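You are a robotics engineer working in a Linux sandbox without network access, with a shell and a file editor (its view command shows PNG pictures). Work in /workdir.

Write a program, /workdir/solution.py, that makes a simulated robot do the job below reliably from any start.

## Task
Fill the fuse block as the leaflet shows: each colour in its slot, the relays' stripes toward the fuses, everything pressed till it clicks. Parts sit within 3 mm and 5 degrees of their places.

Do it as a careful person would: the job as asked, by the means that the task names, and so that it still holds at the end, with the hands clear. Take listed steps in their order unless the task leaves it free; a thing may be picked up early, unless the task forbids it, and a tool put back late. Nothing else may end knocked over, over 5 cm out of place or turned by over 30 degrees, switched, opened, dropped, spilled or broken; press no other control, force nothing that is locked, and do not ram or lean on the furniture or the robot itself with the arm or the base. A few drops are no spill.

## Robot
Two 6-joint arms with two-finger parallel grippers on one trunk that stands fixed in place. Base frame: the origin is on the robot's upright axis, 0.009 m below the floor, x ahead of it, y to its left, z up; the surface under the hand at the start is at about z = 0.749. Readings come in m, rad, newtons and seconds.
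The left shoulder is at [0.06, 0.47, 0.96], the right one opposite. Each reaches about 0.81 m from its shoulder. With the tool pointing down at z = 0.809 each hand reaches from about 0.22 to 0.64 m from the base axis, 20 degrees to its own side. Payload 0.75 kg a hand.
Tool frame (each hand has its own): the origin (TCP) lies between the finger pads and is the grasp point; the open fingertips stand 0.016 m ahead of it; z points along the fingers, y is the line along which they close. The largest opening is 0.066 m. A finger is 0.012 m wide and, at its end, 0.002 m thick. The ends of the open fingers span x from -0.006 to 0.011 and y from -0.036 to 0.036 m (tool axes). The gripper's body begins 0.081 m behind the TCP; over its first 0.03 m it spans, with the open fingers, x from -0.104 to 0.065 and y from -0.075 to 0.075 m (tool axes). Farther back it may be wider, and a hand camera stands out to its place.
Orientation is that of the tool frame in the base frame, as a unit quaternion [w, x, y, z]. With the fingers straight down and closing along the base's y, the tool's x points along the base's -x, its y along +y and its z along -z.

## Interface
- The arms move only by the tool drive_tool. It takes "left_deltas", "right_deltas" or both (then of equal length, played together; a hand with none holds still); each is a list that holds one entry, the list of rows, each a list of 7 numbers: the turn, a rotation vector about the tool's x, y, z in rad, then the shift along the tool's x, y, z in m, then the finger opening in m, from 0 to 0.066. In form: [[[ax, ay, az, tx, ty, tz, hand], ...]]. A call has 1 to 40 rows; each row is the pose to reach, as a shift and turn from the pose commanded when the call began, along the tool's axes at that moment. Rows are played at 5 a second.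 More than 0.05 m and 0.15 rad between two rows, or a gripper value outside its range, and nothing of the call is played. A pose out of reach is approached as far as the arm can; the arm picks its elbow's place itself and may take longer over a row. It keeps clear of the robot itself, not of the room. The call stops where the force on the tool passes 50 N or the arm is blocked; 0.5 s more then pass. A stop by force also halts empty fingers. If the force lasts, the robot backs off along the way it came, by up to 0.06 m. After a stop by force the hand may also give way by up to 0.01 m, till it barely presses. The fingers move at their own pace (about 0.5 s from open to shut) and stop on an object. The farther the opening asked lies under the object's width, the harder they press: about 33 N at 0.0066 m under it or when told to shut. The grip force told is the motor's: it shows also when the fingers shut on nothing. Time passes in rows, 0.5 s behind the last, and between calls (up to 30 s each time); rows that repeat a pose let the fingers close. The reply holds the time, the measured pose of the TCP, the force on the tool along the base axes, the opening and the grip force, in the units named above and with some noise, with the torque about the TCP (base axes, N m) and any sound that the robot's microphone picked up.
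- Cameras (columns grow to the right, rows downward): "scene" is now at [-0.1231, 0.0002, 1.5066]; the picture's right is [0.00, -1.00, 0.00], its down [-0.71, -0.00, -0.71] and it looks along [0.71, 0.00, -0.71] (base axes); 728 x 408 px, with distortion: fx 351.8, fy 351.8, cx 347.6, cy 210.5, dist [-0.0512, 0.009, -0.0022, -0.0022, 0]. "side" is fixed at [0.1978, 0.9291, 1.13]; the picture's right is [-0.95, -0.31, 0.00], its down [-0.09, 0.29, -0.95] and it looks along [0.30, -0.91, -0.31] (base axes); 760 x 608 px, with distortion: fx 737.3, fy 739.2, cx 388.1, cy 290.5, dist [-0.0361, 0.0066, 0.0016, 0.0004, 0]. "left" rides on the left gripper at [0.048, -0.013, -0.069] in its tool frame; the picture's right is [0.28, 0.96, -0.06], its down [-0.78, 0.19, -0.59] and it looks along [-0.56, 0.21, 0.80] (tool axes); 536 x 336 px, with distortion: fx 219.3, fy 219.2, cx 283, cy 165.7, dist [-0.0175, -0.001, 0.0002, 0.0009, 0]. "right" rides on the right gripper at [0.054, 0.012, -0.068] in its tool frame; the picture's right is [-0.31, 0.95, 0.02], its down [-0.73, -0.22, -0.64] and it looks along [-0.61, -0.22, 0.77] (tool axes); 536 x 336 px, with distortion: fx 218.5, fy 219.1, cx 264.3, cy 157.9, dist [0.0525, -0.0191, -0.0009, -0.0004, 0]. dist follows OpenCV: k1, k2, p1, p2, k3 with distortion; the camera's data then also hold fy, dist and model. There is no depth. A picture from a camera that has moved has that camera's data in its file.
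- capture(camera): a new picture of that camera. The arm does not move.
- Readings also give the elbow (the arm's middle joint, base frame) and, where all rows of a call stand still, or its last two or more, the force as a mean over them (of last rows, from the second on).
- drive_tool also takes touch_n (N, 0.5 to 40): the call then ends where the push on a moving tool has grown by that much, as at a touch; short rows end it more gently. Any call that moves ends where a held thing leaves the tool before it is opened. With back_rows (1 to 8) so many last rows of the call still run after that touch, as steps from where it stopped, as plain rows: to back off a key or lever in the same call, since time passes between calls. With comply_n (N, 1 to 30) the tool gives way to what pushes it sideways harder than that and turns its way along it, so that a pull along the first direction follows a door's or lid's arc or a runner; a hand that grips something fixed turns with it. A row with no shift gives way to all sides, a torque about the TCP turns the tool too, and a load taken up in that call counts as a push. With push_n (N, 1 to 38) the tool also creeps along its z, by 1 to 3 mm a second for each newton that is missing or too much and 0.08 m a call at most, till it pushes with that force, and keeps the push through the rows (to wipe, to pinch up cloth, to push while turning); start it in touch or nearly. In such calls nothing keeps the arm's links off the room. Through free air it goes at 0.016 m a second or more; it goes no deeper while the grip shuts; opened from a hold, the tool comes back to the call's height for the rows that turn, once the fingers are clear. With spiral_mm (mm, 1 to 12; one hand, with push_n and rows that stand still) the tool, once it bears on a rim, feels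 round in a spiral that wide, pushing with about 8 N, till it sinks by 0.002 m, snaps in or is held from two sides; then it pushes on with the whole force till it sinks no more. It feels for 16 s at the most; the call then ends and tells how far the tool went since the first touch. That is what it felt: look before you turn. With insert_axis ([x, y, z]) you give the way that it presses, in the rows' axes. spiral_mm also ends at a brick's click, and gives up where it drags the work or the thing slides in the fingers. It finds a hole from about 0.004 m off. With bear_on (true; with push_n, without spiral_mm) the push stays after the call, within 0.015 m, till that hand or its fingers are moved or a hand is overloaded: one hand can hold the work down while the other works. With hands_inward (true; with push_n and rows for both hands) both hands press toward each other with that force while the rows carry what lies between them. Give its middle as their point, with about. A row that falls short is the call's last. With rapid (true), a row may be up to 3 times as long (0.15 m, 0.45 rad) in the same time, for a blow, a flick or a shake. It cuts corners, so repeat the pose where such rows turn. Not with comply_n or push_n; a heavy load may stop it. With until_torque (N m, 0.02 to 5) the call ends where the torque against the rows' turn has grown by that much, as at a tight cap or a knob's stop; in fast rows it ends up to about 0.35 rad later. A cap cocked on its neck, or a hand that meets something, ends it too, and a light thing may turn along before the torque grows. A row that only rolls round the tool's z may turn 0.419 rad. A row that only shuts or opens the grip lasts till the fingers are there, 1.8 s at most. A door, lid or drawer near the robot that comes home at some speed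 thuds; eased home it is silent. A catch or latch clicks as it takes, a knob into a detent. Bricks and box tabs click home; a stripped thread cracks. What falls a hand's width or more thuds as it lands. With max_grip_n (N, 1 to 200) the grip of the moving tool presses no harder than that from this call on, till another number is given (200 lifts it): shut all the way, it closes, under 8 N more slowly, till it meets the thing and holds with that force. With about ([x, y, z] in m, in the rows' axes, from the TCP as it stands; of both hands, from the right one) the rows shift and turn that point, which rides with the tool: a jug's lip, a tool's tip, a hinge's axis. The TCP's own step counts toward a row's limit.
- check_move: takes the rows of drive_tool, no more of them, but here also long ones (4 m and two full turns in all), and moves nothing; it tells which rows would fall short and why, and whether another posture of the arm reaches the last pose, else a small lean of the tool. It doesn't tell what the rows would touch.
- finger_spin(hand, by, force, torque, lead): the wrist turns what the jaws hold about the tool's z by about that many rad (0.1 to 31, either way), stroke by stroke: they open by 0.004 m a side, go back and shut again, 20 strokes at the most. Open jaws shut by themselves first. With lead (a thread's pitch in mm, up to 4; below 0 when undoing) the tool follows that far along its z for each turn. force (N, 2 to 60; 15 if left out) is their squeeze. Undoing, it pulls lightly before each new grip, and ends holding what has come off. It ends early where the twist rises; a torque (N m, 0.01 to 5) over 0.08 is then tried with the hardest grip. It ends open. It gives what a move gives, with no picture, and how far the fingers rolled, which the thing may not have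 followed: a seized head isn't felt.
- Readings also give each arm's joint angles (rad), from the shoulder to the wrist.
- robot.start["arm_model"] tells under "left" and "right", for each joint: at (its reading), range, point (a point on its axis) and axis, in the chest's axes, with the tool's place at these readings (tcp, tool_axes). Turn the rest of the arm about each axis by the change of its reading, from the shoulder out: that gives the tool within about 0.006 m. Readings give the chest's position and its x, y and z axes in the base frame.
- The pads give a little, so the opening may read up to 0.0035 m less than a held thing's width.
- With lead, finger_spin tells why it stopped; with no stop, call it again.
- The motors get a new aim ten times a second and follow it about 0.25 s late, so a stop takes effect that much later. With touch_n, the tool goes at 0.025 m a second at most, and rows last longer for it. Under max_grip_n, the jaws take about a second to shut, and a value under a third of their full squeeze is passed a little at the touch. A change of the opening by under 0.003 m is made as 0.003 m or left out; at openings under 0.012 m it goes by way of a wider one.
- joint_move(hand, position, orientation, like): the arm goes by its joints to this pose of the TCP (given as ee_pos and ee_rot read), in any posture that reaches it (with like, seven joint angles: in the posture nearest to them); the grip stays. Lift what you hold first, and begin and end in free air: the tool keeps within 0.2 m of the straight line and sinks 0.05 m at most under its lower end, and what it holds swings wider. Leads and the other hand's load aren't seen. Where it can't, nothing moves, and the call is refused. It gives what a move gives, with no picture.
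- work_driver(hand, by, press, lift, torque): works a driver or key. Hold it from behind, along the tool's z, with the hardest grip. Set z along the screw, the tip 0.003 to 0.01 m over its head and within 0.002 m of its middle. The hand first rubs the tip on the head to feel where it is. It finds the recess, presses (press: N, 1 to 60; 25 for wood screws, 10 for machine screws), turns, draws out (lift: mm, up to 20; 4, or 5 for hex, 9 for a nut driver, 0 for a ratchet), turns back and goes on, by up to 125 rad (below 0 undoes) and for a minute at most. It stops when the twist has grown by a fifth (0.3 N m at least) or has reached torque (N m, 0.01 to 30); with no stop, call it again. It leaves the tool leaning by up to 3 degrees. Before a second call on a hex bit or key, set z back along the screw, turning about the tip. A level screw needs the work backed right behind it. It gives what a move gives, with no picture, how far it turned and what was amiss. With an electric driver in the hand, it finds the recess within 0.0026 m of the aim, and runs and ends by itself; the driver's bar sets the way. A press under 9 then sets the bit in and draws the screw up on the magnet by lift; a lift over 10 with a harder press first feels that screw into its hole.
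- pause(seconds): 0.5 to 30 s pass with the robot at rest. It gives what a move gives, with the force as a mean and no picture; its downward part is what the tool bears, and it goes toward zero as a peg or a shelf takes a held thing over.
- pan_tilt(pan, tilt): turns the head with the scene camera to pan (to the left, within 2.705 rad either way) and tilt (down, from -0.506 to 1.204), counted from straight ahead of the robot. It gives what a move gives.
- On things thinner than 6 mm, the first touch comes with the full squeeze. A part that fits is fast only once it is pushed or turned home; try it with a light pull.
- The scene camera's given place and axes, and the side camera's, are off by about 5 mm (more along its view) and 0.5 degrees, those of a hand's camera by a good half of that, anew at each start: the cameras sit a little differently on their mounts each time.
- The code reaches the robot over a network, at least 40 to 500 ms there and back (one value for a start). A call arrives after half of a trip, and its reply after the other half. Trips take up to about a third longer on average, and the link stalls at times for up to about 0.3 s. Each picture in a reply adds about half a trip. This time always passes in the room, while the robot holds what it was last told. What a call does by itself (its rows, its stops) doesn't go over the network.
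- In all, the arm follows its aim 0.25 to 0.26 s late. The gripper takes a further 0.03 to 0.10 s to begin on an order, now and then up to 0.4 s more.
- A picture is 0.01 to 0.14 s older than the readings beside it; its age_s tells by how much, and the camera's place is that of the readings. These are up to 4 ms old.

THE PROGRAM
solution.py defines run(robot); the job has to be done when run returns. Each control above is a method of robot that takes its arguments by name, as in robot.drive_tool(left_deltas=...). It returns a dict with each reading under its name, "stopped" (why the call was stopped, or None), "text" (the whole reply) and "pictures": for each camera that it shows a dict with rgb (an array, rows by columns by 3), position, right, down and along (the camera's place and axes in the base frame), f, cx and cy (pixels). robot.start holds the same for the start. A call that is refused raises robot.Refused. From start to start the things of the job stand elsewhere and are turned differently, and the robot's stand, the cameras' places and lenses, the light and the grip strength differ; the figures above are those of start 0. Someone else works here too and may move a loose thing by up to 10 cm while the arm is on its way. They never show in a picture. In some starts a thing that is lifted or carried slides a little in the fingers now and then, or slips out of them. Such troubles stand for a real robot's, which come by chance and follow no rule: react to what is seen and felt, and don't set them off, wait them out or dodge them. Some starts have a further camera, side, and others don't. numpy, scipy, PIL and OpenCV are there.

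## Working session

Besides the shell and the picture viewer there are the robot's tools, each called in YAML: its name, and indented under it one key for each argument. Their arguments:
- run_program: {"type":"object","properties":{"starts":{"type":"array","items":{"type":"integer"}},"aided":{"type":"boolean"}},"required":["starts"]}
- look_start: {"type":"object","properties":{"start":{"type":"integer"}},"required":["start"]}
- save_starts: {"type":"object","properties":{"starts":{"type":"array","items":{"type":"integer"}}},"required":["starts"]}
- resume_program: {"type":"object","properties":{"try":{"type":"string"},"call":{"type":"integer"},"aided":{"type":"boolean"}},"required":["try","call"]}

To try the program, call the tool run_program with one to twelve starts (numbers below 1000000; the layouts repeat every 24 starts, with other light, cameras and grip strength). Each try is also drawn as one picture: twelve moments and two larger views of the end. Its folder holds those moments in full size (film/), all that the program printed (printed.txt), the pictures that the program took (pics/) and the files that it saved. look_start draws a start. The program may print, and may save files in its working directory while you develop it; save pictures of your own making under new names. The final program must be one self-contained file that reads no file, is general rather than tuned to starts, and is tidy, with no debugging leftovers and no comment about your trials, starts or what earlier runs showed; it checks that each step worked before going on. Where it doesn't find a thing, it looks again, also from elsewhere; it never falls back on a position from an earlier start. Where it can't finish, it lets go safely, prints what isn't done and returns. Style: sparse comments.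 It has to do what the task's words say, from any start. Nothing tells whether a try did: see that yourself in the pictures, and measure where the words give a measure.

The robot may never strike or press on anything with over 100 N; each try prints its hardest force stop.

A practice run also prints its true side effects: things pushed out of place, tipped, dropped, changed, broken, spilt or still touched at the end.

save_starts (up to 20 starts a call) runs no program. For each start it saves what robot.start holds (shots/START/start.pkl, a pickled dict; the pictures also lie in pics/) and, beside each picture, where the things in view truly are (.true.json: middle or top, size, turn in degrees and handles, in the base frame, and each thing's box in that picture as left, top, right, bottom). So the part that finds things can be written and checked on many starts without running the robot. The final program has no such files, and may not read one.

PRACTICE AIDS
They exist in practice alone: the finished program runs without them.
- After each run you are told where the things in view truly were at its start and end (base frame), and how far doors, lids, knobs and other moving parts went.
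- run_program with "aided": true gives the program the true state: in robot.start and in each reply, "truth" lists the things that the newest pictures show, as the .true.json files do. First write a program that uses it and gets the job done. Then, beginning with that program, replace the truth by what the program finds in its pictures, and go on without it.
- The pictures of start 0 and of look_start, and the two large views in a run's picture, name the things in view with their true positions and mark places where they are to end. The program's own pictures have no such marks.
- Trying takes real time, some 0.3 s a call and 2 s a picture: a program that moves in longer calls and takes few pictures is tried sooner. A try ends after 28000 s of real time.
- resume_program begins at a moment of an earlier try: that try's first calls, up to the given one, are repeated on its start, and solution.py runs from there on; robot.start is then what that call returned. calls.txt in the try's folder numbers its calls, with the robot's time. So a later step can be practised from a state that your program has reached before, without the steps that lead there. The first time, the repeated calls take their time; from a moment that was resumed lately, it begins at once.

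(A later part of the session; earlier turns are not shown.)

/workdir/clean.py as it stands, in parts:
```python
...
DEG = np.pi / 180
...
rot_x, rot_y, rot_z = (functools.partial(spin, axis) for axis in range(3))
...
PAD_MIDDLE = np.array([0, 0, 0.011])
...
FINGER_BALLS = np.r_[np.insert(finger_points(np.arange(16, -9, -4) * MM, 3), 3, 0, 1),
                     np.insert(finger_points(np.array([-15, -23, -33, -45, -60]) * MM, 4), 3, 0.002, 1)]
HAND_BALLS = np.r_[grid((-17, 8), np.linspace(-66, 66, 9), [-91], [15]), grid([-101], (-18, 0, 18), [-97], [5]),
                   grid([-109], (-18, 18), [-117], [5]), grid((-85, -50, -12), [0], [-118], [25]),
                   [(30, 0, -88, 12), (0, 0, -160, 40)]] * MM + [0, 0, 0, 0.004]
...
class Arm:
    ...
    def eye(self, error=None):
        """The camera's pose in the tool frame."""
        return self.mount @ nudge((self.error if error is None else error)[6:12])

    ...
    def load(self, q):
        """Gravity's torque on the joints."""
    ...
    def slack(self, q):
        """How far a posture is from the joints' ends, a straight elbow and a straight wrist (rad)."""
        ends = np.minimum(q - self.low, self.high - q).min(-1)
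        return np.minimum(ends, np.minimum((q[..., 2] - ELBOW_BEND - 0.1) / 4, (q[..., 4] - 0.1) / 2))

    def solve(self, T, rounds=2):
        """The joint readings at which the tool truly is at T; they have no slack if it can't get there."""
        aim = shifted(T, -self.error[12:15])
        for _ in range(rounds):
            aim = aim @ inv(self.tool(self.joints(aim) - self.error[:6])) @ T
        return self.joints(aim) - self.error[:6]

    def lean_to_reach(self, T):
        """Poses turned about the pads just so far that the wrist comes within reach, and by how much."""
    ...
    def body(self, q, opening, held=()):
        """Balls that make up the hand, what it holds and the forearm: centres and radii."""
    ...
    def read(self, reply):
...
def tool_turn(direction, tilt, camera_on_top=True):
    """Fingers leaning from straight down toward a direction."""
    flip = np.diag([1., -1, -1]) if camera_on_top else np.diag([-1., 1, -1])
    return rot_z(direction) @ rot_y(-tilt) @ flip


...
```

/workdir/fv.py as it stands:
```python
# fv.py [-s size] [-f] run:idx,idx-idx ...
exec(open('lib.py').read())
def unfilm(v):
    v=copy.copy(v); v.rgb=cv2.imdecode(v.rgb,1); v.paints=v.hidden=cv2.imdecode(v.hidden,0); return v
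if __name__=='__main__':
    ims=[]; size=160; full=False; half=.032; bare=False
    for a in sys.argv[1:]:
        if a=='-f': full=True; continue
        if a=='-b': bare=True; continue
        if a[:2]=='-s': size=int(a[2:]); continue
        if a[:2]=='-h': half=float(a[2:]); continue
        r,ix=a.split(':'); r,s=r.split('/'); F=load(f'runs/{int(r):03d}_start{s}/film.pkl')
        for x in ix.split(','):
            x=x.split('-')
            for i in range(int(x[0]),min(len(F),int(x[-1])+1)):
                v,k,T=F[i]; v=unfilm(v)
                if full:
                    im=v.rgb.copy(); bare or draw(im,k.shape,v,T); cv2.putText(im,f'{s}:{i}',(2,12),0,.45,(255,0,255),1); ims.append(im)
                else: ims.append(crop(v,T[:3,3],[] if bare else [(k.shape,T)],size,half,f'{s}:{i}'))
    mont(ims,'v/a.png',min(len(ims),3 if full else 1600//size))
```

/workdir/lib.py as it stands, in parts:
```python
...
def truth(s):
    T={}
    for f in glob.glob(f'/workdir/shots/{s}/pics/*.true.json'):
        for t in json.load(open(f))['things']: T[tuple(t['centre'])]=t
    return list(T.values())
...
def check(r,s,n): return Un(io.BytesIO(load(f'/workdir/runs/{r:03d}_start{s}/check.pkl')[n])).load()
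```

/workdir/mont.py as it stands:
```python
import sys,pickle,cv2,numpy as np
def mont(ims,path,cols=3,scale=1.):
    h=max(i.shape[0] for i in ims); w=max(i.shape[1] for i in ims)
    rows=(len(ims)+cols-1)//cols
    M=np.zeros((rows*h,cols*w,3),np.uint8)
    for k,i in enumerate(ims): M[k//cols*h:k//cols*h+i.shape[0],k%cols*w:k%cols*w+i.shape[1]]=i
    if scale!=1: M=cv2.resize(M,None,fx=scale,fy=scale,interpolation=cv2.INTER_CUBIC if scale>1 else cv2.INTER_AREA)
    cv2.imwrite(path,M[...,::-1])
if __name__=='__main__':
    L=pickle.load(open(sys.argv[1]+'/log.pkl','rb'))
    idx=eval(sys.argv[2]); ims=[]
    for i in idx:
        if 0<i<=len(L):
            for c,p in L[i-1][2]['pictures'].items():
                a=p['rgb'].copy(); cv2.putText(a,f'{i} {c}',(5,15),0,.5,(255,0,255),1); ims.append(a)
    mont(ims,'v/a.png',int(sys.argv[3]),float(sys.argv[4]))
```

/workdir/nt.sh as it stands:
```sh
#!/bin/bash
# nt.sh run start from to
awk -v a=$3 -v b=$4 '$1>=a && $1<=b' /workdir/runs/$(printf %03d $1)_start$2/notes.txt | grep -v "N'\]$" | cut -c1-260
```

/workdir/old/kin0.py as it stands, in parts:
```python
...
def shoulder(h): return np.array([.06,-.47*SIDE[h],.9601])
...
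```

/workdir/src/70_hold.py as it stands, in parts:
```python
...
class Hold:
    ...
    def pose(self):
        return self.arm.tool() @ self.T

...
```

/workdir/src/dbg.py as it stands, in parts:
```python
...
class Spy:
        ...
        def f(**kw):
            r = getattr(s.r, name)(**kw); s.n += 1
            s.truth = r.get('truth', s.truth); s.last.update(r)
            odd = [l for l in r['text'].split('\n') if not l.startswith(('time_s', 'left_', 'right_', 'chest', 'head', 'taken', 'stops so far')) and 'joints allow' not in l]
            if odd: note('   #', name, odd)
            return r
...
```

```bash
cd /workdir; python3 - <<'E'
exec(open('lib.py').read())
for s in (18,42,66,90,114):
    for t in truth(s):
        if 'can' in t['name']: print(s,t)
a=cv2.imread('runs/040_start66/pics/008_scene.png'); fs=sorted(glob.glob('runs/040_start66/pics/*_right.png')); print([f[-13:-10] for f in fs][:40])
ims=[cv2.imread(f) for f in fs[19:25]]
a=cv2.resize(a,(1072,601))
b=np.vstack([np.hstack(ims[0:2]),np.hstack(ims[2:4])])
cv2.imwrite('v/a.png',np.vstack([a[:450],b]))
E
```

```text
18 {'name': 'flasher can', 'centre': [0.709, -0.184, 0.755], 'size': [0.03, 0.03, 0.043], 'yaw': -20.0, 'tilt': 90, 'foot_top_z': [0.738, 0.773]}
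42 {'name': 'flasher can', 'centre': [0.716, -0.166, 0.756], 'size': [0.03, 0.03, 0.043], 'yaw': -27.0, 'tilt': 90, 'foot_top_z': [0.738, 0.774]}
66 {'name': 'flasher can', 'centre': [0.789, -0.217, 0.756], 'size': [0.03, 0.03, 0.043], 'yaw': -38.0, 'tilt': 90, 'foot_top_z': [0.735, 0.776]}
90 {'name': 'flasher can', 'centre': [0.707, -0.177, 0.755], 'size': [0.03, 0.03, 0.043], 'yaw': -21.0, 'tilt': 90, 'foot_top_z': [0.738, 0.773]}
114 {'name': 'flasher can', 'centre': [0.781, -0.216, 0.756], 'size': [0.03, 0.03, 0.043], 'yaw': -26.0, 'tilt': 90, 'foot_top_z': [0.734, 0.777]}
['000', '054', '057', '060', '063', '065', '068', '070', '072', '075', '077', '080', '082', '084', '087', '089', '091', '094', '101', '113', '115', '117', '120', '122', '125', '127', '129', '131', '134', '136', '138', '140', '142', '149', '151', '154', '156', '158', '160', '184']
```

View /workdir/v/a.png

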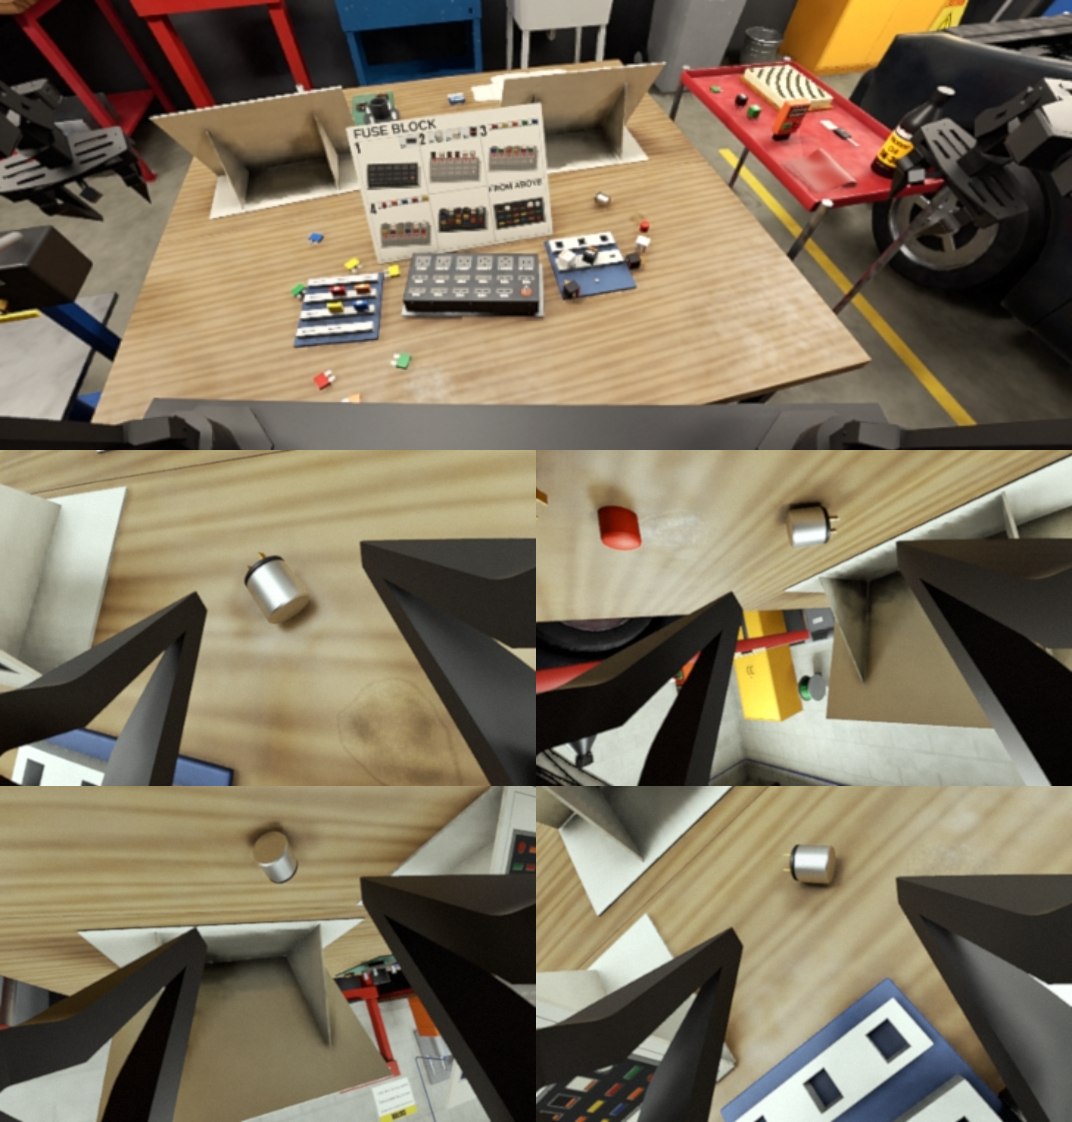

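```bash
cd /workdir && cat > t68.py <<'E'
exec(open('lib.py').read())
C=load('runs/025_start18/check.pkl'); job=check(25,18,min(C)); rig=job.rig
arm=rig.arms[1]; print(arm.low,arm.high,arm.shoulder,rig.table,arm.error.round(3),arm.eye()[:3,3])
rig.parts=[]
for name,z in (('can',.015),('can+',.022),('fuse',.006)):
  for roll in (0,90,180):
    out=[]
    for tilt in range(45,86,5):
        best=0;rm=None
        for r in np.arange(.68,.83,.002):
            d=.33; R=tool_turn(d,tilt*DEG)@rot_z(roll*DEG); p=np.r_[arm.shoulder[:2]+r*np.array([np.cos(d),np.sin(d)]),rig.table+z]
            T=pose(R,p-R@PAD_MIDDLE); q=arm.solve(T); a=arm.lean_to_reach(T[None])[1][0]
            if arm.slack(q)>.01 and a<1e-3:
                best=r; c,rad=arm.body(q,.043); h=c[:,2]-rad-rig.table; rm=(round(h.min()*1e3),int(h.argmin()))
        out.append(f'{tilt}:{best:.3f}{rm}')
    print(name,roll,*out)
print(len(FINGER_BALLS),len(HAND_BALLS))
E
python3 t68.py
```

```text
[-3.0543 -1.8151  0.0349 -3.0543 -1.8326 -3.0543] [3.0543 1.2217 3.1067 3.0543 2.1991 3.0543] [ 0.06   -0.4701  0.9599] 0.7393590560600833 [-0.     0.004 -0.003 -0.     0.019 -0.021 -0.     0.003  0.001  0.002  0.002  0.001 -0.    -0.     0.    -0.002 -0.003 -0.    -0.     0.     0.001] [ 0.0451  0.0088 -0.0709]
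can 0 45:0.000None 50:0.000None 55:0.000None 60:0.000None 65:0.000None 70:0.000None 75:0.000None 80:0.000None 85:0.000None
can 90 45:0.728(-4, 5) 50:0.734(-5, 5) 55:0.000None 60:0.000None 65:0.000None 70:0.000None 75:0.000None 80:0.000None 85:0.000None
can 180 45:0.728(7, 87) 50:0.734(7, 87) 55:0.000None 60:0.000None 65:0.000None 70:0.000None 75:0.000None 80:0.000None 85:0.000None
can+ 0 45:0.000None 50:0.000None 55:0.000None 60:0.000None 65:0.000None 70:0.000None 75:0.000None 80:0.000None 85:0.000None
can+ 90 45:0.730(3, 5) 50:0.738(2, 5) 55:0.742(1, 5) 60:0.000None 65:0.000None 70:0.000None 75:0.000None 80:0.000None 85:0.000None
can+ 180 45:0.730(14, 87) 50:0.738(14, 87) 55:0.742(12, 192) 60:0.000None 65:0.000None 70:0.000None 75:0.000None 80:0.000None 85:0.000None
fuse 0 45:0.000None 50:0.000None 55:0.000None 60:0.000None 65:0.000None 70:0.000None 75:0.000None 80:0.000None 85:0.000None
fuse 90 45:0.724(-13, 5) 50:0.730(-14, 5) 55:0.000None 60:0.000None 65:0.000None 70:0.000None 75:0.000None 80:0.000None 85:0.000None
fuse 180 45:0.724(-2, 87) 50:0.730(-2, 87) 55:0.000None 60:0.000None 65:0.000None 70:0.000None 75:0.000None 80:0.000None 85:0.000None
82 28
```

save_starts:
  starts: [480,481,482,483,484,485,486,487,488,489,490,491,492,493,494,495,496,497,498,499]

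```text
shots/480: start.pkl, pics/000_scene.true.json, pics/000_right.true.json, pics/000_left.true.json, pics/000_side.true.json
shots/481: start.pkl, pics/000_scene.true.json, pics/000_right.true.json, pics/000_left.true.json, pics/000_side.true.json
shots/482: start.pkl, pics/000_scene.true.json, pics/000_right.true.json, pics/000_left.true.json, pics/000_side.true.json
shots/483: start.pkl, pics/000_scene.true.json, pics/000_right.true.json, pics/000_left.true.json, pics/000_side.true.json
shots/484: start.pkl, pics/000_scene.true.json, pics/000_right.true.json, pics/000_left.true.json, pics/000_side.true.json
shots/485: start.pkl, pics/000_scene.true.json, pics/000_right.true.json, pics/000_left.true.json, pics/000_side.true.json
shots/486: start.pkl, pics/000_scene.true.json, pics/000_right.true.json, pics/000_left.true.json, pics/000_side.true.json
shots/487: start.pkl, pics/000_scene.true.json, pics/000_right.true.json, pics/000_left.true.json, pics/000_side.true.json
shots/488: start.pkl, pics/000_scene.true.json, pics/000_right.true.json, pics/000_left.true.json, pics/000_side.true.json
shots/489: start.pkl, pics/000_scene.true.json, pics/000_right.true.json, pics/000_left.true.json, pics/000_side.true.json
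shots/490: start.pkl, pics/000_scene.true.json, pics/000_right.true.json, pics/000_left.true.json, pics/000_side.true.json
shots/491: start.pkl, pics/000_scene.true.json, pics/000_right.true.json, pics/000_left.true.json, pics/000_side.true.json
shots/492: start.pkl, pics/000_scene.true.json, pics/000_right.true.json, pics/000_left.true.json, pics/000_side.true.json
shots/493: start.pkl, pics/000_scene.true.json, pics/000_right.true.json, pics/000_left.true.json, pics/000_side.true.json
shots/494: start.pkl, pics/000_scene.true.json, pics/000_right.true.json, pics/000_left.true.json, pics/000_side.true.json
shots/495: start.pkl, pics/000_scene.true.json, pics/000_right.true.json, pics/000_left.true.json, pics/000_side.true.json
shots/496: start.pkl, pics/000_scene.true.json, pics/000_right.true.json, pics/000_left.true.json, pics/000_side.true.json
shots/497: start.pkl, pics/000_scene.true.json, pics/000_right.true.json, pics/000_left.true.json, pics/000_side.true.json
shots/498: start.pkl, pics/000_scene.true.json, pics/000_right.true.json, pics/000_left.true.json, pics/000_side.true.json
shots/499: start.pkl, pics/000_scene.true.json, pics/000_right.true.json, pics/000_left.true.json, pics/000_side.true.json
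```

save_starts:
  starts: [500,501,502,503,504,505,506,507,508,509,510,511,512,513,514,515,516,517,518,519]

```text
shots/500: start.pkl, pics/000_scene.true.json, pics/000_right.true.json, pics/000_left.true.json, pics/000_side.true.json
shots/501: start.pkl, pics/000_scene.true.json, pics/000_right.true.json, pics/000_left.true.json, pics/000_side.true.json
shots/502: start.pkl, pics/000_scene.true.json, pics/000_right.true.json, pics/000_left.true.json, pics/000_side.true.json
shots/503: start.pkl, pics/000_scene.true.json, pics/000_right.true.json, pics/000_left.true.json, pics/000_side.true.json
shots/504: start.pkl, pics/000_scene.true.json, pics/000_right.true.json, pics/000_left.true.json, pics/000_side.true.json
shots/505: start.pkl, pics/000_scene.true.json, pics/000_right.true.json, pics/000_left.true.json, pics/000_side.true.json
shots/506: start.pkl, pics/000_scene.true.json, pics/000_right.true.json, pics/000_left.true.json, pics/000_side.true.json
shots/507: start.pkl, pics/000_scene.true.json, pics/000_right.true.json, pics/000_left.true.json, pics/000_side.true.json
shots/508: start.pkl, pics/000_scene.true.json, pics/000_right.true.json, pics/000_left.true.json, pics/000_side.true.json
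shots/509: start.pkl, pics/000_scene.true.json, pics/000_right.true.json, pics/000_left.true.json, pics/000_side.true.json
shots/510: start.pkl, pics/000_scene.true.json, pics/000_right.true.json, pics/000_left.true.json, pics/000_side.true.json
shots/511: start.pkl, pics/000_scene.true.json, pics/000_right.true.json, pics/000_left.true.json, pics/000_side.true.json
shots/512: start.pkl, pics/000_scene.true.json, pics/000_right.true.json, pics/000_left.true.json, pics/000_side.true.json
shots/513: start.pkl, pics/000_scene.true.json, pics/000_right.true.json, pics/000_left.true.json, pics/000_side.true.json
start 514: the simulator could not run this start; take another
shots/515: start.pkl, pics/000_scene.true.json, pics/000_right.true.json, pics/000_left.true.json, pics/000_side.true.json
shots/516: start.pkl, pics/000_scene.true.json, pics/000_right.true.json, pics/000_left.true.json, pics/000_side.true.json
shots/517: start.pkl, pics/000_scene.true.json, pics/000_right.true.json, pics/000_left.true.json, pics/000_side.true.json
shots/518: start.pkl, pics/000_scene.true.json, pics/000_right.true.json, pics/000_left.true.json, pics/000_side.true.json
shots/519: start.pkl, pics/000_scene.true.json, pics/000_right.true.json, pics/000_left.true.json, pics/000_side.true.json
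```

save_starts:
  starts: [520,521,522,523,524,525,526,527,546,570,594,618,642,666,690,714]

```text
shots/520: start.pkl, pics/000_scene.true.json, pics/000_right.true.json, pics/000_left.true.json, pics/000_side.true.json
shots/521: start.pkl, pics/000_scene.true.json, pics/000_right.true.json, pics/000_left.true.json, pics/000_side.true.json
shots/522: start.pkl, pics/000_scene.true.json, pics/000_right.true.json, pics/000_left.true.json, pics/000_side.true.json
shots/523: start.pkl, pics/000_scene.true.json, pics/000_right.true.json, pics/000_left.true.json, pics/000_side.true.json
shots/524: start.pkl, pics/000_scene.true.json, pics/000_right.true.json, pics/000_left.true.json, pics/000_side.true.json
shots/525: start.pkl, pics/000_scene.true.json, pics/000_right.true.json, pics/000_left.true.json, pics/000_side.true.json
shots/526: start.pkl, pics/000_scene.true.json, pics/000_right.true.json, pics/000_left.true.json, pics/000_side.true.json
shots/527: start.pkl, pics/000_scene.true.json, pics/000_right.true.json, pics/000_left.true.json, pics/000_side.true.json
start 546: the simulator could not run this start; take another
shots/570: start.pkl, pics/000_scene.true.json, pics/000_right.true.json, pics/000_left.true.json, pics/000_side.true.json
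shots/594: start.pkl, pics/000_scene.true.json, pics/000_right.true.json, pics/000_left.true.json, pics/000_side.true.json
shots/618: start.pkl, pics/000_scene.true.json, pics/000_right.true.json, pics/000_left.true.json, pics/000_side.true.json
shots/642: start.pkl, pics/000_scene.true.json, pics/000_right.true.json, pics/000_left.true.json, pics/000_side.true.json
shots/666: start.pkl, pics/000_scene.true.json, pics/000_right.true.json, pics/000_left.true.json, pics/000_side.true.json
shots/690: start.pkl, pics/000_scene.true.json, pics/000_right.true.json, pics/000_left.true.json, pics/000_side.true.json
shots/714: start.pkl, pics/000_scene.true.json, pics/000_right.true.json, pics/000_left.true.json, pics/000_side.true.json
```

```bash
cd /workdir; cat > t69.py <<'E'
exec(open('lib.py').read())
by=collections.defaultdict(list)
for d in os.listdir('shots'): by[int(d)%24].append(int(d))
for l in sorted(by):
    out=[]
    for s in sorted(by[l]):
        T=[t for t in truth(s) if t['name']!='fuse block']
        r=[min(np.hypot(t['centre'][0]-.06,t['centre'][1]-y) for y in(-.47,.47)) for t in T]; i=np.argmax(r)
        c=[np.round(t['centre'][:2],2).tolist() for t in T if 'can' in t['name']]
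        out.append(f"{s}:{r[i]:.3f}{T[i]['name'].split()[-1][0]}{c[0] if c else ''}")
    print(l,*out)
E
python3 t69.py
```

```text
0 0:0.675f[0.65, -0.33] 24:0.675f[0.65, -0.33] 480:0.675f[0.65, -0.33] 504:0.675f[0.65, -0.33]
1 1:0.680f[0.39, -0.26] 25:0.680f[0.39, -0.26] 481:0.680f[0.39, -0.26] 505:0.680f[0.39, -0.26]
2 2:0.692f[0.25, -0.4] 482:0.692f[0.23, -0.4] 506:0.692f[0.22, -0.41]
3 3:0.643f[0.37, -0.31] 483:0.643f[0.37, -0.31] 507:0.643f[0.37, -0.31]
4 4:0.674f[0.44, -0.43] 484:0.677f[0.44, -0.43] 508:0.682f[0.44, -0.43]
5 5:0.642f[0.6, -0.41] 485:0.642f[0.6, -0.41] 509:0.642f[0.6, -0.41]
6 6:0.662f[0.62, -0.35] 486:0.662f[0.62, -0.35] 510:0.662f[0.62, -0.35]
7 7:0.724r[0.64, -0.26] 487:0.724r[0.64, -0.26] 511:0.724r[0.64, -0.26]
8 8:0.700r[0.5, -0.34] 488:0.700r[0.5, -0.34] 512:0.700r[0.5, -0.34]
9 9:0.631f[0.45, -0.49] 489:0.631f[0.45, -0.49] 513:0.631f[0.45, -0.49]
10 34:0.694f[0.36, -0.4] 490:0.694f[0.33, -0.43]
11 11:0.691r[0.6, -0.26] 491:0.691r[0.6, -0.26] 515:0.691r[0.6, -0.26]
12 12:0.662r[0.55, -0.37] 492:0.662r[0.55, -0.37] 516:0.662r[0.55, -0.37]
13 13:0.669r[0.42, -0.17] 61:0.669r[0.42, -0.17] 493:0.669r[0.43, -0.12] 517:0.669r[0.43, -0.16]
14 14:0.700f[0.4, -0.23] 494:0.700f[0.4, -0.23] 518:0.700f[0.4, -0.23]
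15 15:0.638f[0.61, -0.18] 495:0.638f[0.61, -0.18] 519:0.638f[0.61, -0.18]
16 16:0.630f[0.4, -0.08] 496:0.630f[0.4, -0.08] 520:0.630f[0.4, -0.08]
17 17:0.647r[0.41, -0.22] 497:0.647r[0.41, -0.22] 521:0.647r[0.41, -0.22]
18 18:0.709c[0.71, -0.18] 42:0.723c[0.72, -0.17] 66:0.772c[0.79, -0.22] 90:0.710c[0.71, -0.18] 114:0.764c[0.78, -0.22] 498:0.742c[0.75, -0.2] 522:0.723c[0.71, -0.16] 570:0.707c[0.71, -0.18] 594:0.749c[0.76, -0.21] 618:0.748c[0.76, -0.2] 642:0.737c[0.72, -0.14] 666:0.732c[0.74, -0.19] 690:0.707c[0.7, -0.18] 714:0.701c[0.7, -0.18]
19 19:0.651f[0.62, -0.21] 499:0.651f[0.62, -0.21] 523:0.651f[0.62, -0.21]
20 20:0.653r[0.41, -0.26] 500:0.653r[0.41, -0.26] 524:0.653r[0.41, -0.26]
21 21:0.639c[0.62, -0.16] 501:0.641c[0.62, -0.16] 525:0.619c[0.6, -0.17]
22 22:0.666f[0.6, -0.38] 502:0.671f[0.6, -0.38] 526:0.670f[0.6, -0.38]
23 23:0.636r[0.45, -0.28] 71:0.636r[0.45, -0.28] 503:0.636r[0.45, -0.28] 527:0.629r[0.45, -0.28]
```

```bash
cd /workdir; ./nt.sh 40 61 111 245 | grep -vE "withdraw|settle" | cut -c1-200 | head -80;  ./nt.sh 40 61 404 450 | grep -vE "withdraw|settle"
```

```text
111 232.0 SEATED 5
111 232.0 ==== seat 4 relay white cpu 129 wall 726 rss 745
111 232.0  plan 3.2 20.6 0 white-relay(0.55,-0.21,t0,w0.74)
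117 249.5  inspect right 3 white-relay(0.55,-0.21,t0,w0.74) -> white-relay(0.55,-0.21,t0,w0.87) [-0.1  0.2  1.6] 0.27 0 f7 f8 f9
117 249.5  take 3.1 tilt 50 50 lean 0  [-0. -8.  7.] 27.6 40.6
119 255.2   hover 0.74 [ 0.3  0.1 -0.3] f10
125 263.2   shut -0.5 [ 0.7  0.1 -0.5  5.4 -0.8 -2.1]
127 265.3   held 0.67 [ 0.  -0.3  0.1] [ 0.  -0.  -0.1] f11
129 273.2   held 0.74 [-0.  -0.1  0. ] [-0.1 -0.1  0. ] f12
129 273.2   block 6 1.4 [-0.1 -0.8 -0.  -3.9]
131 275.5   held 0.85 [-0.1 -0.1  0. ] [ 0.  -0.2 -0. ] f13
131 275.5   block 7 1.8 [ 0.1  0.1 -0.   0.5]
134 280.7   height 0.3 [-2.2  2. ] False
135 285.4   height -2.0 [-0.2 -0.1] False
136 290.1   height -1.9 [-1.1  0.9] False
137 291.2   press 12 7.2 [0.0, 0.5, 10.0] 45 False
138 292.5   press 20 4.4 [3.0, 2.0, 18.9] 44 False
139 293.6   press 27 -12.9 [1.2, 0.4, 19.2] 37 False
140 294.7   press 33 -13.3 [-1.2, -2.9, 29.8] 36 False
141 295.8   press 38 -13.4 [-5.9, -8.0, 36.0] 36 False
143 296.7     wide 0.22 0.4 [-1.2 -6.6 -2.5  9.6 -1.4 -0.2]
143 296.7   held 0.4 [-6.1 -1.2 -3.5] [-0.1  0.5 -0.1] f14
143 296.7   height -27.3 [ -0.9 -15.8] False
143 296.7   FAILED
146 300.1     wide 0.49 0.49 [ -0.1  -0.3   0.5 -18.9  -1.3  -1.1]
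146 300.1   held 0.49 [ 0.1 -0.1 -0. ] [-0.  -0.1 -0. ] f15
146 300.1   block 5 1.0 [-0.4 -0.4 -0.  -3.7]
148 302.7     wide 0.42 0.4 [ -0.   -0.4   0.6 -14.2   0.8  -1.3]
148 302.7   held 0.42 [-0.  -0.  -0.1] [-0. -0.  0.] f16
148 302.7   block 6 3.5 [ 0.1  0.1 -0.  -0.6]
155 313.0   height -9.5 [0.7 0.1] False
156 314.1   press 12 -7.7 [-0.2, 0.5, 9.8] 33 False
157 315.2   press 20 -15.7 [-4.0, -1.9, 18.0] 29 False
158 316.3   press 27 -15.7 [-3.0, -5.1, 25.8] 29 False
159 317.4   press 33 -15.8 [-5.9, -7.9, 27.9] 28 False
160 318.5   press 38 -15.8 [5.0, 5.6, 25.5] 28 False
162 319.4     wide 0.26 0.42 [  0.2   0.   -0.3 114.7  -0.7   1.3]
162 319.4   held 0.42 [-0.2  0.2  0.2] [ 0.   6.6 -0.1] f17
162 319.4   height -27.5 [ 3.5 -4.2] False
162 319.4   FAILED
165 323.0     wide 0.43 0.26 [ -0.2 -11.2   1.    2.5  -0.1   0.2]
165 323.0   held 0.43 [-0.5  0.3 -0.5] [ 0.  -0.1 -0. ] f18
165 323.0   block 6 0.4 [-0.1  0.1  0.   0.3]
167 325.3     wide 0.39 0.49 [-0.2 -9.1  0.3 80.4 -0.2 -0.3]
167 325.3   held 0.39 [-0.2  0.  -0.4] [ 0.  -0.2 -0. ] f19
167 325.3   block 7 0.6 [ 0.2 -0.1 -0.   0.3]
173 333.2   height -8.0 [0.2 0.1] False
174 334.3   press 12 -14.0 [-4.6, -4.0, 4.4] 15 False
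175 335.4   press 20 -15.5 [5.7, 7.6, 13.7] 16 False
176 336.5   press 27 -15.4 [-2.1, -2.0, 14.8] 15 False
177 337.6   press 33 -15.4 [-1.4, 0.4, 14.0] 15 False
179 338.5     wide 0.34 0.5 [  0.7  10.7   0.2 133.8  -0.1   0. ]
179 338.5   held 0.5 [7.9 0.7 7.2] [ 0.   7.7 -0. ] f20
179 338.5   height -24.5 [6.1 7.7] False
179 338.5   FAILED
182 341.9     wide 0.43 0.41 [ 0.7  0.7  2.1 40.6  0.4 -1.3]
182 341.9   held 0.43 [-0.8  0.5 -0.1] [ 0.  0. -0.] f21
182 341.9   block 7 0.9 [-0.   0.1 -0.   0.6]
184 344.5     wide 0.58 0.53 [0.4 1.  2.4 7.5 0.3 0.3]
184 344.5   held 0.58 [-0.3  0.5  0.1] [ 0.  -0.1 -0. ] f22
184 344.5   block 9 0.5 [-0.2 -0.1  0.  -0.3]
191 355.4   height -5.0 [0.5 2. ] False
192 356.5   press 12 -16.2 [-7.0, -6.0, 3.7] 1 False
193 357.6   press 33 -16.2 [6.2, 7.5, -0.1] 0 False
195 358.5     wide 0.5 0.48 [ 1.  -0.   2.  39.4  0.5 -2. ]
195 358.5   held 0.5 [-0.4  1.  -0.2] [-0.   0.1  0.1] f23
195 358.5   height -17.6 [ 5.9 -4.4] False
195 358.5   FAILED
196 360.6 TROUBLE the part would not go in
200 369.3   down [ 1.2  4.4 10.6]
201 370.4   release 12.0 [30. 30. 30. 30. 30. 30. 30. 30. 30.]
203 373.4 ==== seat 4 relay white cpu 145 wall 938 rss 745
203 373.4  plan 1.8 17.6 0 white-relay(0.27,0.00,t90,w0.87)
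209 391.0  inspect right 3 white-relay(0.27,0.00,t90,w0.87) -> None None None None f24 f25 f26
209 391.0 stock white-relay(0.30,-0.03,t92,w0.68)
223 410.3 tray 6048.1962890625 [0.78 0.78] [11.8  0.9  0.5]
223 410.3 tray 5314.53125 [0.72 0.82] [ 6.7 -0.1  0.4]
223 410.3 stock white-relay(0.30,-0.02,t90,w0.83) red-fuse(0.43,0.00,t90,w0.79)
223 410.3 ==== seat 4 relay white cpu 163 wall 1014 rss 745
223 410.3  plan 1.8 21.4 0 white-relay(0.30,-0.02,t90,w0.83)
404 754.6 ==== seat 1 relay white cpu 217 wall 1451 rss 745
404 754.6  plan 0.6 0 white-relay(0.27,0.08,t90,w0.88)
411 768.3  inspect left 3 white-relay(0.27,0.08,t90,w0.88) -> white-relay(0.27,0.08,t90,w0.73) [1.7 1.6 1.6] 0.17 0 f68 f69 f70
411 768.3  take 0.6 tilt 52 38 lean 0  [ 0.  0. -1.] 27.6 40.6
413 773.8   hover 0.69 [-0.7  0.4 -0.5] f71
418 781.1   shut -0.5 [-0.  -0.4 -0.6  0.  -0.9  2.4]
420 783.2   held 0.73 [-0.3 -0.2 -0.1] [ 0. -0.  0.] f72
422 787.1     wide 0.5 0.9 [  0.2   1.   -0.9 -70.1  -1.4  -2.3]
422 787.1   held 0.9 [0.2 0.2 1.3] [-0.1 -4.   0.1] f73
422 787.1   block 8 9.8 [-0.7  0.3  0.1  4.9]
424 789.4   held 0.9 [-0.  0.  0.] [-0.1  0.1  0. ] f74
424 789.4   block 6 1.1 [-0.   0.1  0.  -0.5]
430 797.9   height 1.0 [1.5 2.8] False
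431 802.6   height -2.8 [-0.  -2.1] False
432 803.7   press 12 8.4 [6.8, -4.9, 9.7] 146 False
433 804.8   press 20 6.4 [3.2, -1.3, 16.2] 146 False
434 805.9   press 27 0.5 [5.5, -4.9, 21.5] 143 False
435 807.0   press 33 -5.2 [-2.3, 4.0, 30.3] 140 False
436 808.1   press 38 -5.1 [0.2, 1.5, 36.1] 140 False
438 809.0     wide 0.44 0.85 [ 0.4  3.   8.4 28.2 -1.3 -0.3]
438 809.0   held 0.85 [ 7.9  0.4 -4.3] [-0.1  1.6 -0. ] f75
438 809.0   height -8.5 [ 0.3 -2.8] False
439 810.5   release 12.0 [0.1 0.1 0.1 0.1 0.1 0.1 0.1 0.1 0.1]
443 815.3   TAMP 0.58 f76
446 820.3     tips [1.7 1.8 7.1]
447 821.4   press 20 837.3 [3.1, -1.0, 20.1] 111 False
447 821.4     tips [1.7 1.8 5.9]
448 822.5    # drive_tool ['heard: snap']
448 822.5   press 27 832.7 [8.4, -5.3, 22.3] 109 True
448 822.5     tips [-0.5  3.4  1.3]
448 822.5     tips [-0.5  3.4  1.3]
448 822.5     tips [-0.5  3.4  1.3]
448 822.5   TAMPED True [3.3 0.9 1.3]
450 825.1 SEATED 1
450 825.1 ==== seat 0 relay black cpu 221 wall 1546 rss 745
450 825.1  plan 8.1 0 black-relay(0.65,-0.37,t90,w0.84)
```

```bash
cd /workdir && ./nt.sh 40 71 505 545 | grep -vE "withdraw"; ./nt.sh 40 71 587 640 | grep -vE "withdraw|settle"; python3 fv.py -f 40/71:82-87,95-97
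```

```text
505 935.5 ==== seat 0 relay black cpu 209 wall 1661 rss 745
505 935.5  plan 0.4 0 black-relay(0.36,0.00,t0,w0.92)
511 947.3  inspect left 3 black-relay(0.36,0.00,t0,w0.92) -> black-relay(0.36,-0.00,t0,w1.03) [-0.1 -1.3  0.7] 0.34 0 f78 f79 f80
511 947.3  take 0.4 tilt 28 28 lean 0  [ 0.  0. -1.] 27.6 40.6
513 951.9   hover 0.88 [-0.3 -0.  -0.3] f81
514 953.6     settle [-1.4 -1.3  1.9]
515 954.6     settle [ 0.2 -0.4  0.6]
516 956.3     settle [ 2.1 -1.3  1.3]
517 957.3     settle [-1.  -0.1  0.3]
518 958.4   shut -0.6 [ 0.9  1.4 -0.5  7.8  6.8 -1.9]
520 960.4   held 0.84 [ 0.1 -0.2  0.2] [ 0.  -0.  -0.1] f82
522 966.7     wide 0.34 0.59 [  0.4   4.2   3.  208.1  -0.8  -3.6]
522 966.7   held 0.59 [ 5.1  0.4 -0.6] [-0.1 11.9  0.2] f83
522 966.7   block 7 1.0 [-0.1  0.7  0.  -2.6]
524 969.1   held 0.62 [ 0.1  0.9 -0. ] [-0.   0.   0.1] f84
524 969.1   block 6 0.5 [ 0.3 -0.3 -0.   0.4]
525 970.9     settle [ -3.7  -0.6 -12. ]
526 972.2     settle [-2.7 -0.8 -8.5]
527 973.2     settle [-2.5 -1.1 -6. ]
528 976.4     settle [ -5.7   0.2 -12.6]
529 978.9     settle [-4.6 -0.4 -8.9]
530 980.9     settle [-2.6 -1.  -6.4]
531 984.7   height 10.8 [0.2 4.5] False
532 989.4   height 10.5 [0.1 4.5] False
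533 994.0   height 10.2 [0.1 4.4] False
534 998.7   height 9.8 [0.2 4.9] False
534 998.7   FAILED
537 1001.7     wide 0.46 0.62 [ -0.    1.2  -0.1 117.5   1.   -1.1]
537 1001.7   held 0.62 [ 1.1 -0.   0.4] [0.  6.7 0.1] f85
537 1001.7   block 4 4.9 [-2.1  0.8  0.1 13. ]
539 1003.9     wide 0.48 0.5 [ 0.3  0.1 -0.1 19.5 -1.5 -2.8]
539 1003.9   held 0.48 [0.1 0.3 0. ] [-0.   0.1  0.1] f86
539 1003.9   block 6 11.5 [ 0.5 -3.2 -0.1 -6.9]
540 1005.7     settle [ -3.7   0.2 -11.5]
541 1007.1     settle [-3.9 -1.7 -8.8]
542 1008.2     settle [-2.8 -0.7 -6.1]
543 1011.5     settle [ -3.2   1.7 -15.1]
544 1014.1     settle [ -1.1  -0.7 -10.7]
545 1016.3     settle [ 0.4 -1.5 -7.7]
587 1170.9 ==== seat 0 relay black cpu 418 wall 3903 rss 745
587 1170.9  plan 0.4 0 black-relay(0.27,0.00,t0,w1.03)
593 1176.9  inspect left 3 black-relay(0.27,0.00,t0,w1.03) -> black-relay(0.29,-0.00,t0,w1.03) [15.3 -3.9  0.8] 0.35 0 f91 f92 f93
593 1176.9  take 0.4 tilt 28 28 lean 0  [ 0.  0. -1.] 27.6 40.6
595 1180.6   hover 0.88 [ 0.5  0.1 -0.4] f94
601 1188.3   shut -0.6 [ 0.4 -0.9  0.   1.3 -0.6  1.5]
603 1190.4   held 0.82 [-0.2 -0.1 -0.1] [-0.1 -0.   0.1] f95
605 1195.9   held 0.85 [ 0.2 -0.   0.3] [-0. -0. -0.] f96
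605 1195.9   block 6 1.4 [-0.9  2.6 -0.   3.5]
607 1198.2   held 0.85 [-0.   0.   0.1] [-0.  0. -0.] f97
607 1198.2   block 5 1.4 [0.2 0.  0.  0.4]
612 1205.2   height 1.0 [0.4 0.2] False
613 1209.9   height 0.9 [ 0.2 -0.1] False
614 1214.5   height 0.0 [-0.2 -0.7] False
615 1219.2   height 0.0 [-0.  -0.3] False
615 1219.2   FAILED
618 1222.0   held 0.84 [-0.   0.   0.1] [-0. -0.  0.] f98
618 1222.0   block 7 0.6 [-0.4  0.3 -0.  -1. ]
620 1224.1   held 0.84 [-0.1  0.   0.1] [-0. -0. -0.] f99
620 1224.1   block 5 0.7 [ 0.6 -0.1 -0.   0.9]
625 1231.1   height 0.7 [-0.   0.6] False
626 1235.8   height 0.1 [ 0.7 -0.5] False
627 1240.4   height -1.2 [-0.1 -0.6] False
628 1245.1   height -1.8 [ 0.2 -0.4] False
629 1246.1   press 12 8.5 [3.1, -1.4, 7.8] 121 False
630 1247.1   press 20 7.4 [6.0, -4.3, 17.4] 120 False
631 1248.1   press 27 5.9 [-1.5, 1.4, 24.0] 119 False
632 1249.5   TWIST 2 5.7
633 1250.9   TWIST -2 5.2
634 1251.9   press 33 4.5 [3.3, -1.9, 27.7] 122 False
635 1253.0    # drive_tool ['heard: snap']
635 1253.0   press 38 1.7 [6.9, -6.0, 32.1] 120 True
637 1254.8   release 9.0 [6.  5.7 5.3 5.  4.5 4.  3.5 3.  2.6]
639 1257.9 SEATED 0
639 1257.9 ==== seat 9 fuse yellow cpu 422 wall 4045 rss 745
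639 1257.9  plan 1.4 0.8 2.3 0 yellow-fuse(0.50,0.45,t90,w0.90)
```

View /workdir/v/a.png

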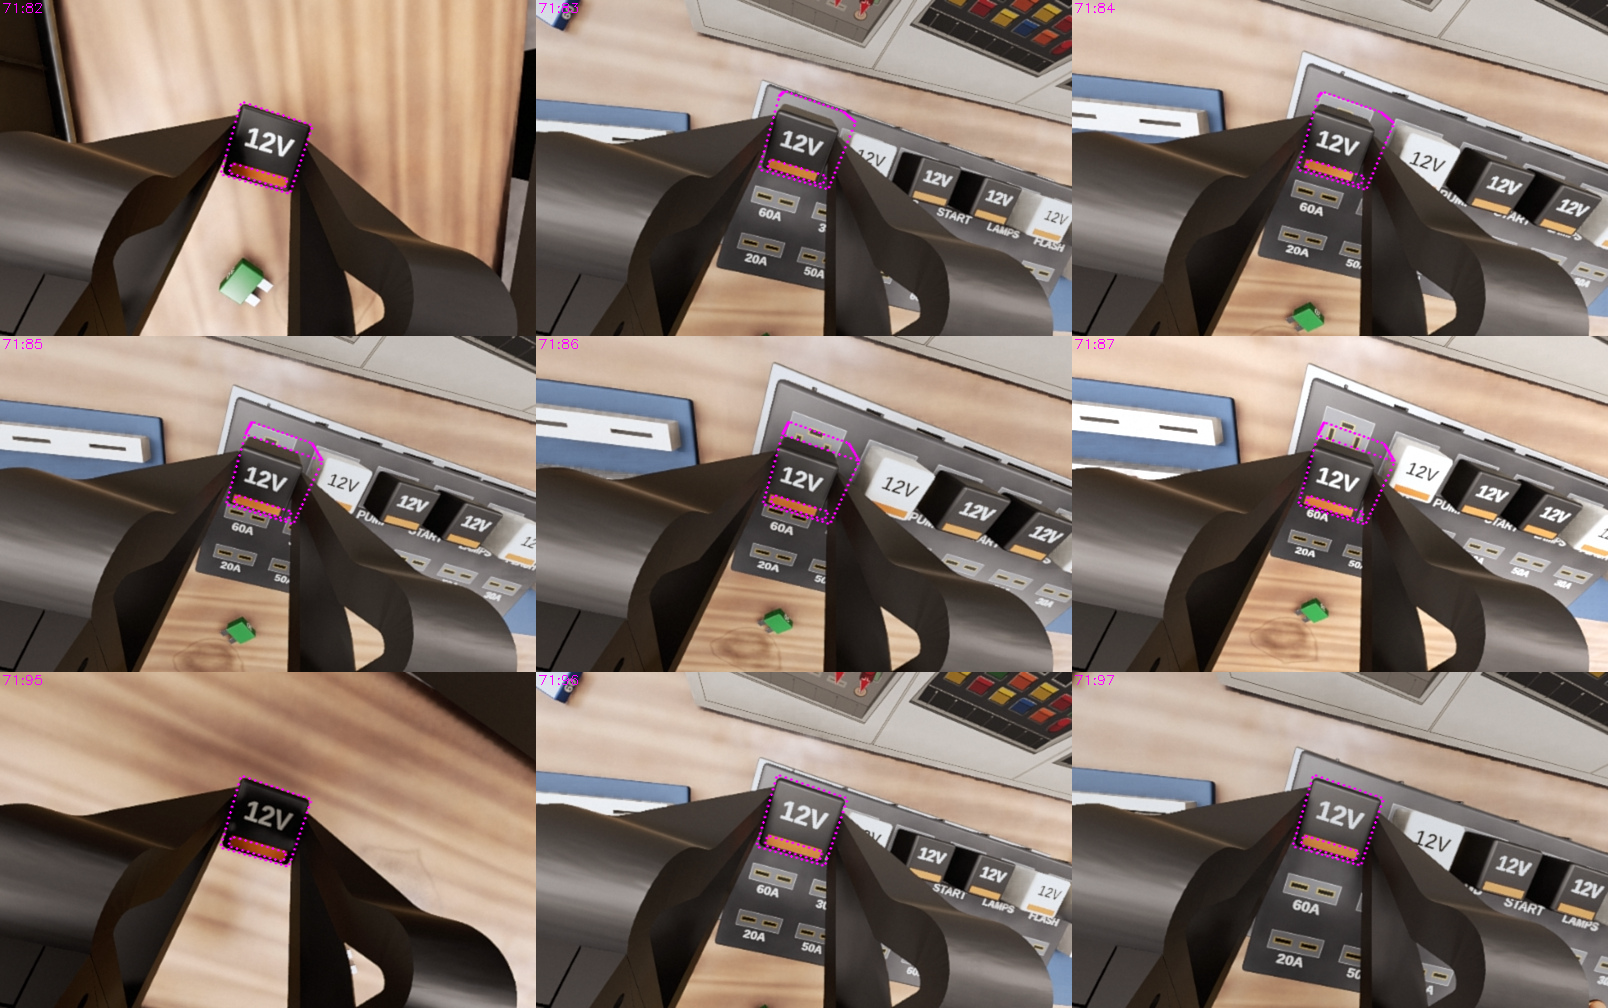

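```bash
cd /workdir && ./nt.sh 40 71 671 730 | grep -v tray; ./nt.sh 40 62 816 861 | grep -vE "settle|withdraw|check"; ./nt.sh 40 71 420 455 | grep -vE "settle|withdraw"; python3 fv.py -s260 -h.06 40/71:107-118
```

```text
671 1310.9     withdraw [ 0.4 -1.   4.2] [2.9, -4.2, -3.9] -0.2
671 1310.9 SEATED 9
671 1310.9 ==== seat 10 fuse red cpu 429 wall 4118 rss 745
671 1310.9  plan 6.8 7.3 0 red-fuse(0.36,0.38,t90,w0.92)
677 1321.4  inspect left 3 red-fuse(0.36,0.38,t90,w0.92) -> red-fuse(0.36,0.38,t90,w0.89) [ 0.1  0.4 -0.2] 0.34 2 f107 f108 f109
677 1321.4  take 6.8 tilt 0 90 lean 0  [-0. -1. -1.] 29.2 42.2
679 1326.8   hover 0.91 [-0.  -0.3 -0.4] f110
680 1328.5     settle [-1.  -1.   0.2]
681 1329.5     settle [ 0.1 -0.8  0.3]
682 1331.4     settle [-1.3 -0.5 -0.1]
683 1332.4   shut -29.2 [ 0.7  1.1 -1.  -7.9  6.9 -3.5]
685 1334.8     withdraw [0.9 0.1 0.8] [1.3, -0.3, -4.4] -0.5
686 1336.2     withdraw [ 0.8  0.1 -0.4] [-1.0, 0.5, -4.2] -0.5
686 1336.2 TROUBLE the grip missed 
686 1336.2 ==== seat 10 fuse red cpu 434 wall 4142 rss 745
686 1336.2  plan 7.3 7.7 1 red-fuse(0.36,0.38,t90,w0.89)
692 1348.0  inspect left 3 red-fuse(0.36,0.38,t90,w0.89) -> None None None None f111 f112 f113
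692 1348.0 stock
706 1363.5 stock red-fuse(0.30,0.40,t90,w0.95) orange-fuse(0.35,0.28,t90,w0.93) green-fuse(0.42,0.43,t90,w0.92) yellow-fuse(0.47,0.29,t0,w0.89)
706 1363.5 ==== seat 10 fuse red cpu 448 wall 4179 rss 745
706 1363.5  plan 7.8 7.3 0 red-fuse(0.30,0.40,t90,w0.95)
708 1375.6     tight way -9.5
712 1382.8  inspect left 3 red-fuse(0.30,0.40,t90,w0.95) -> red-fuse(0.30,0.40,t90,w0.90) [0.4 0.7 0.5] 0.34 2 f114 f115 f116
712 1382.8  take 7.8 tilt 0 90 lean 0  [-0. -1. -1.] 29.2 42.2
714 1385.7   hover 0.9 [-0.   0.  -0.4] f117
715 1387.2     settle [ 0.2 -0.3  0.6]
716 1389.0     settle [ 0.4 -0.9  0.3]
717 1390.0   shut -1.2 [ 0.5  0.4 -0.7  0.4  6.7 -4. ]
719 1392.0   held 0.86 [ 0.1 -0.   0.2] [ 0.  0. -0.] f118
721 1396.9     settle [-1.3 -0.4  1.3]
722 1398.3   down [ 3.2 -2.2  0.3]
723 1399.4   release 12.0 [8.2 8.2 8.2 8.2 8.2 8.2 8.2 8.2 8.2]
724 1400.8     withdraw [ 1.2 -1.5  1.7] [2.4, -3.5, -4.4] -0.2
725 1402.2     withdraw [ 0.3 -0.5  2.5] [-0.4, -0.1, -3.6] -0.2
725 1402.2 ==== seat 10 fuse red cpu 453 wall 4217 rss 745
725 1402.2  plan 7.3 1.8 1 red-fuse(0.27,0.00,t90,w0.90)
816 1645.6 SEATED 16
816 1645.6 ==== seat 17 cap red cpu 449 wall 4325 rss 745
816 1645.6  plan 0.7 0 red-cap(0.47,-0.40,t0,w0.94)
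822 1660.7  inspect right 3 red-cap(0.47,-0.40,t0,w0.94) -> red-cap(0.47,-0.41,t0,w0.92) [-0.1 -1.8 -0.2] 0.95 -1 f155 f156 f157
822 1660.7  take 0.7 tilt 44 44 lean 0  [0. 0. 1.] 22.0 35.0
824 1664.8   hover 0.87 [-0.4 -0.1 -0.3] f158
828 1671.3   shut -1.2 [ 1.4  0.1 -0.7 -3.5  4.1 12.9]
830 1673.6   held 0.84 [ 0.  -0.1  0. ] [ 0.  0. -0.] f159
832 1676.8   held 0.82 [ 0.2 -0.1  0.2] [-0.  0. -0.] f160
832 1676.8   block 0 0.6 [0. 0. 0. 0.]
837 1686.5   held 0.71 [-0.4  0.3 -0.2] [-0. -0. -0.] f161
837 1686.5   block 3 0.8 [-0.1 -0.1  0.   1.5]
841 1693.8   height -6.6 [-0.1 -0.2] False
842 1695.1   press 12 3.7 [5.5, 1.7, 2.7] 279 False
843 1696.4   press 20 2.3 [0.3, -1.4, 19.5] 278 False
844 1697.6    # drive_tool ['heard: snap']
844 1697.6   press 27 1.3 [1.0, 1.1, 25.7] 276 True
846 1700.0   release 7.0 [4.4 4.  3.6 3.1 2.7 2.3 1.9 1.6 1.4]
848 1703.3 SEATED 17
848 1703.3 ==== seat 0 relay black cpu 460 wall 4410 rss 745
860 1720.7 final f162 f163 f164 f165 f166 f167
420 795.3   press 12 8.3 [5.6, -4.0, 6.3] 110 False
421 796.4   press 20 6.9 [-1.3, 2.0, 17.8] 108 False
422 797.4   press 27 5.8 [4.6, -4.6, 24.5] 107 False
423 798.6   TWIST 2 5.2
424 800.0   TWIST -2 5.4
425 801.2   press 33 4.7 [5.7, -4.7, 28.8] 112 False
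426 802.2   press 38 4.5 [5.8, -5.9, 32.5] 112 False
428 803.0   held 0.89 [-0.2  0.1 -0.1] [ 0.2  0.1 -0.3] f66
428 803.0   height -6.2 [-0.  -3.6] False
429 804.2   release 9.0 [6.2 5.8 5.5 5.1 4.6 4.1 3.7 3.2 2.8]
433 808.7   TAMP 0.6 f67
438 815.3     tips [0.4 2.4 4.1]
439 816.3   press 20 840.8 [-2.4, 3.4, 20.9] 102 False
439 816.3     tips [-3.   1.8  2.5]
440 817.3   press 27 838.7 [8.4, -6.5, 26.4] 102 False
440 817.3     tips [-3.1  1.5  0.4]
441 818.3   press 33 838.6 [1.9, -2.3, 30.0] 102 False
441 818.3     tips [-3.   1.3  0.3]
442 819.4   press 38 838.4 [3.9, -3.3, 34.7] 102 False
442 819.4     tips [-3.1  1.3  0.2]
443 820.4   press 43 837.9 [10.7, -8.2, 38.4] 101 False
443 820.4   TAMPED False [ 1.4  2.6 -0.5]
447 825.7   TAMP 0.71 f68
454 834.4     tips [ 0.6 -0.9  4.3]
455 835.5   press 20 842.1 [5.9, -4.0, 15.7] 91 False
455 835.5     tips [ 0.8 -0.3  3.5]
```

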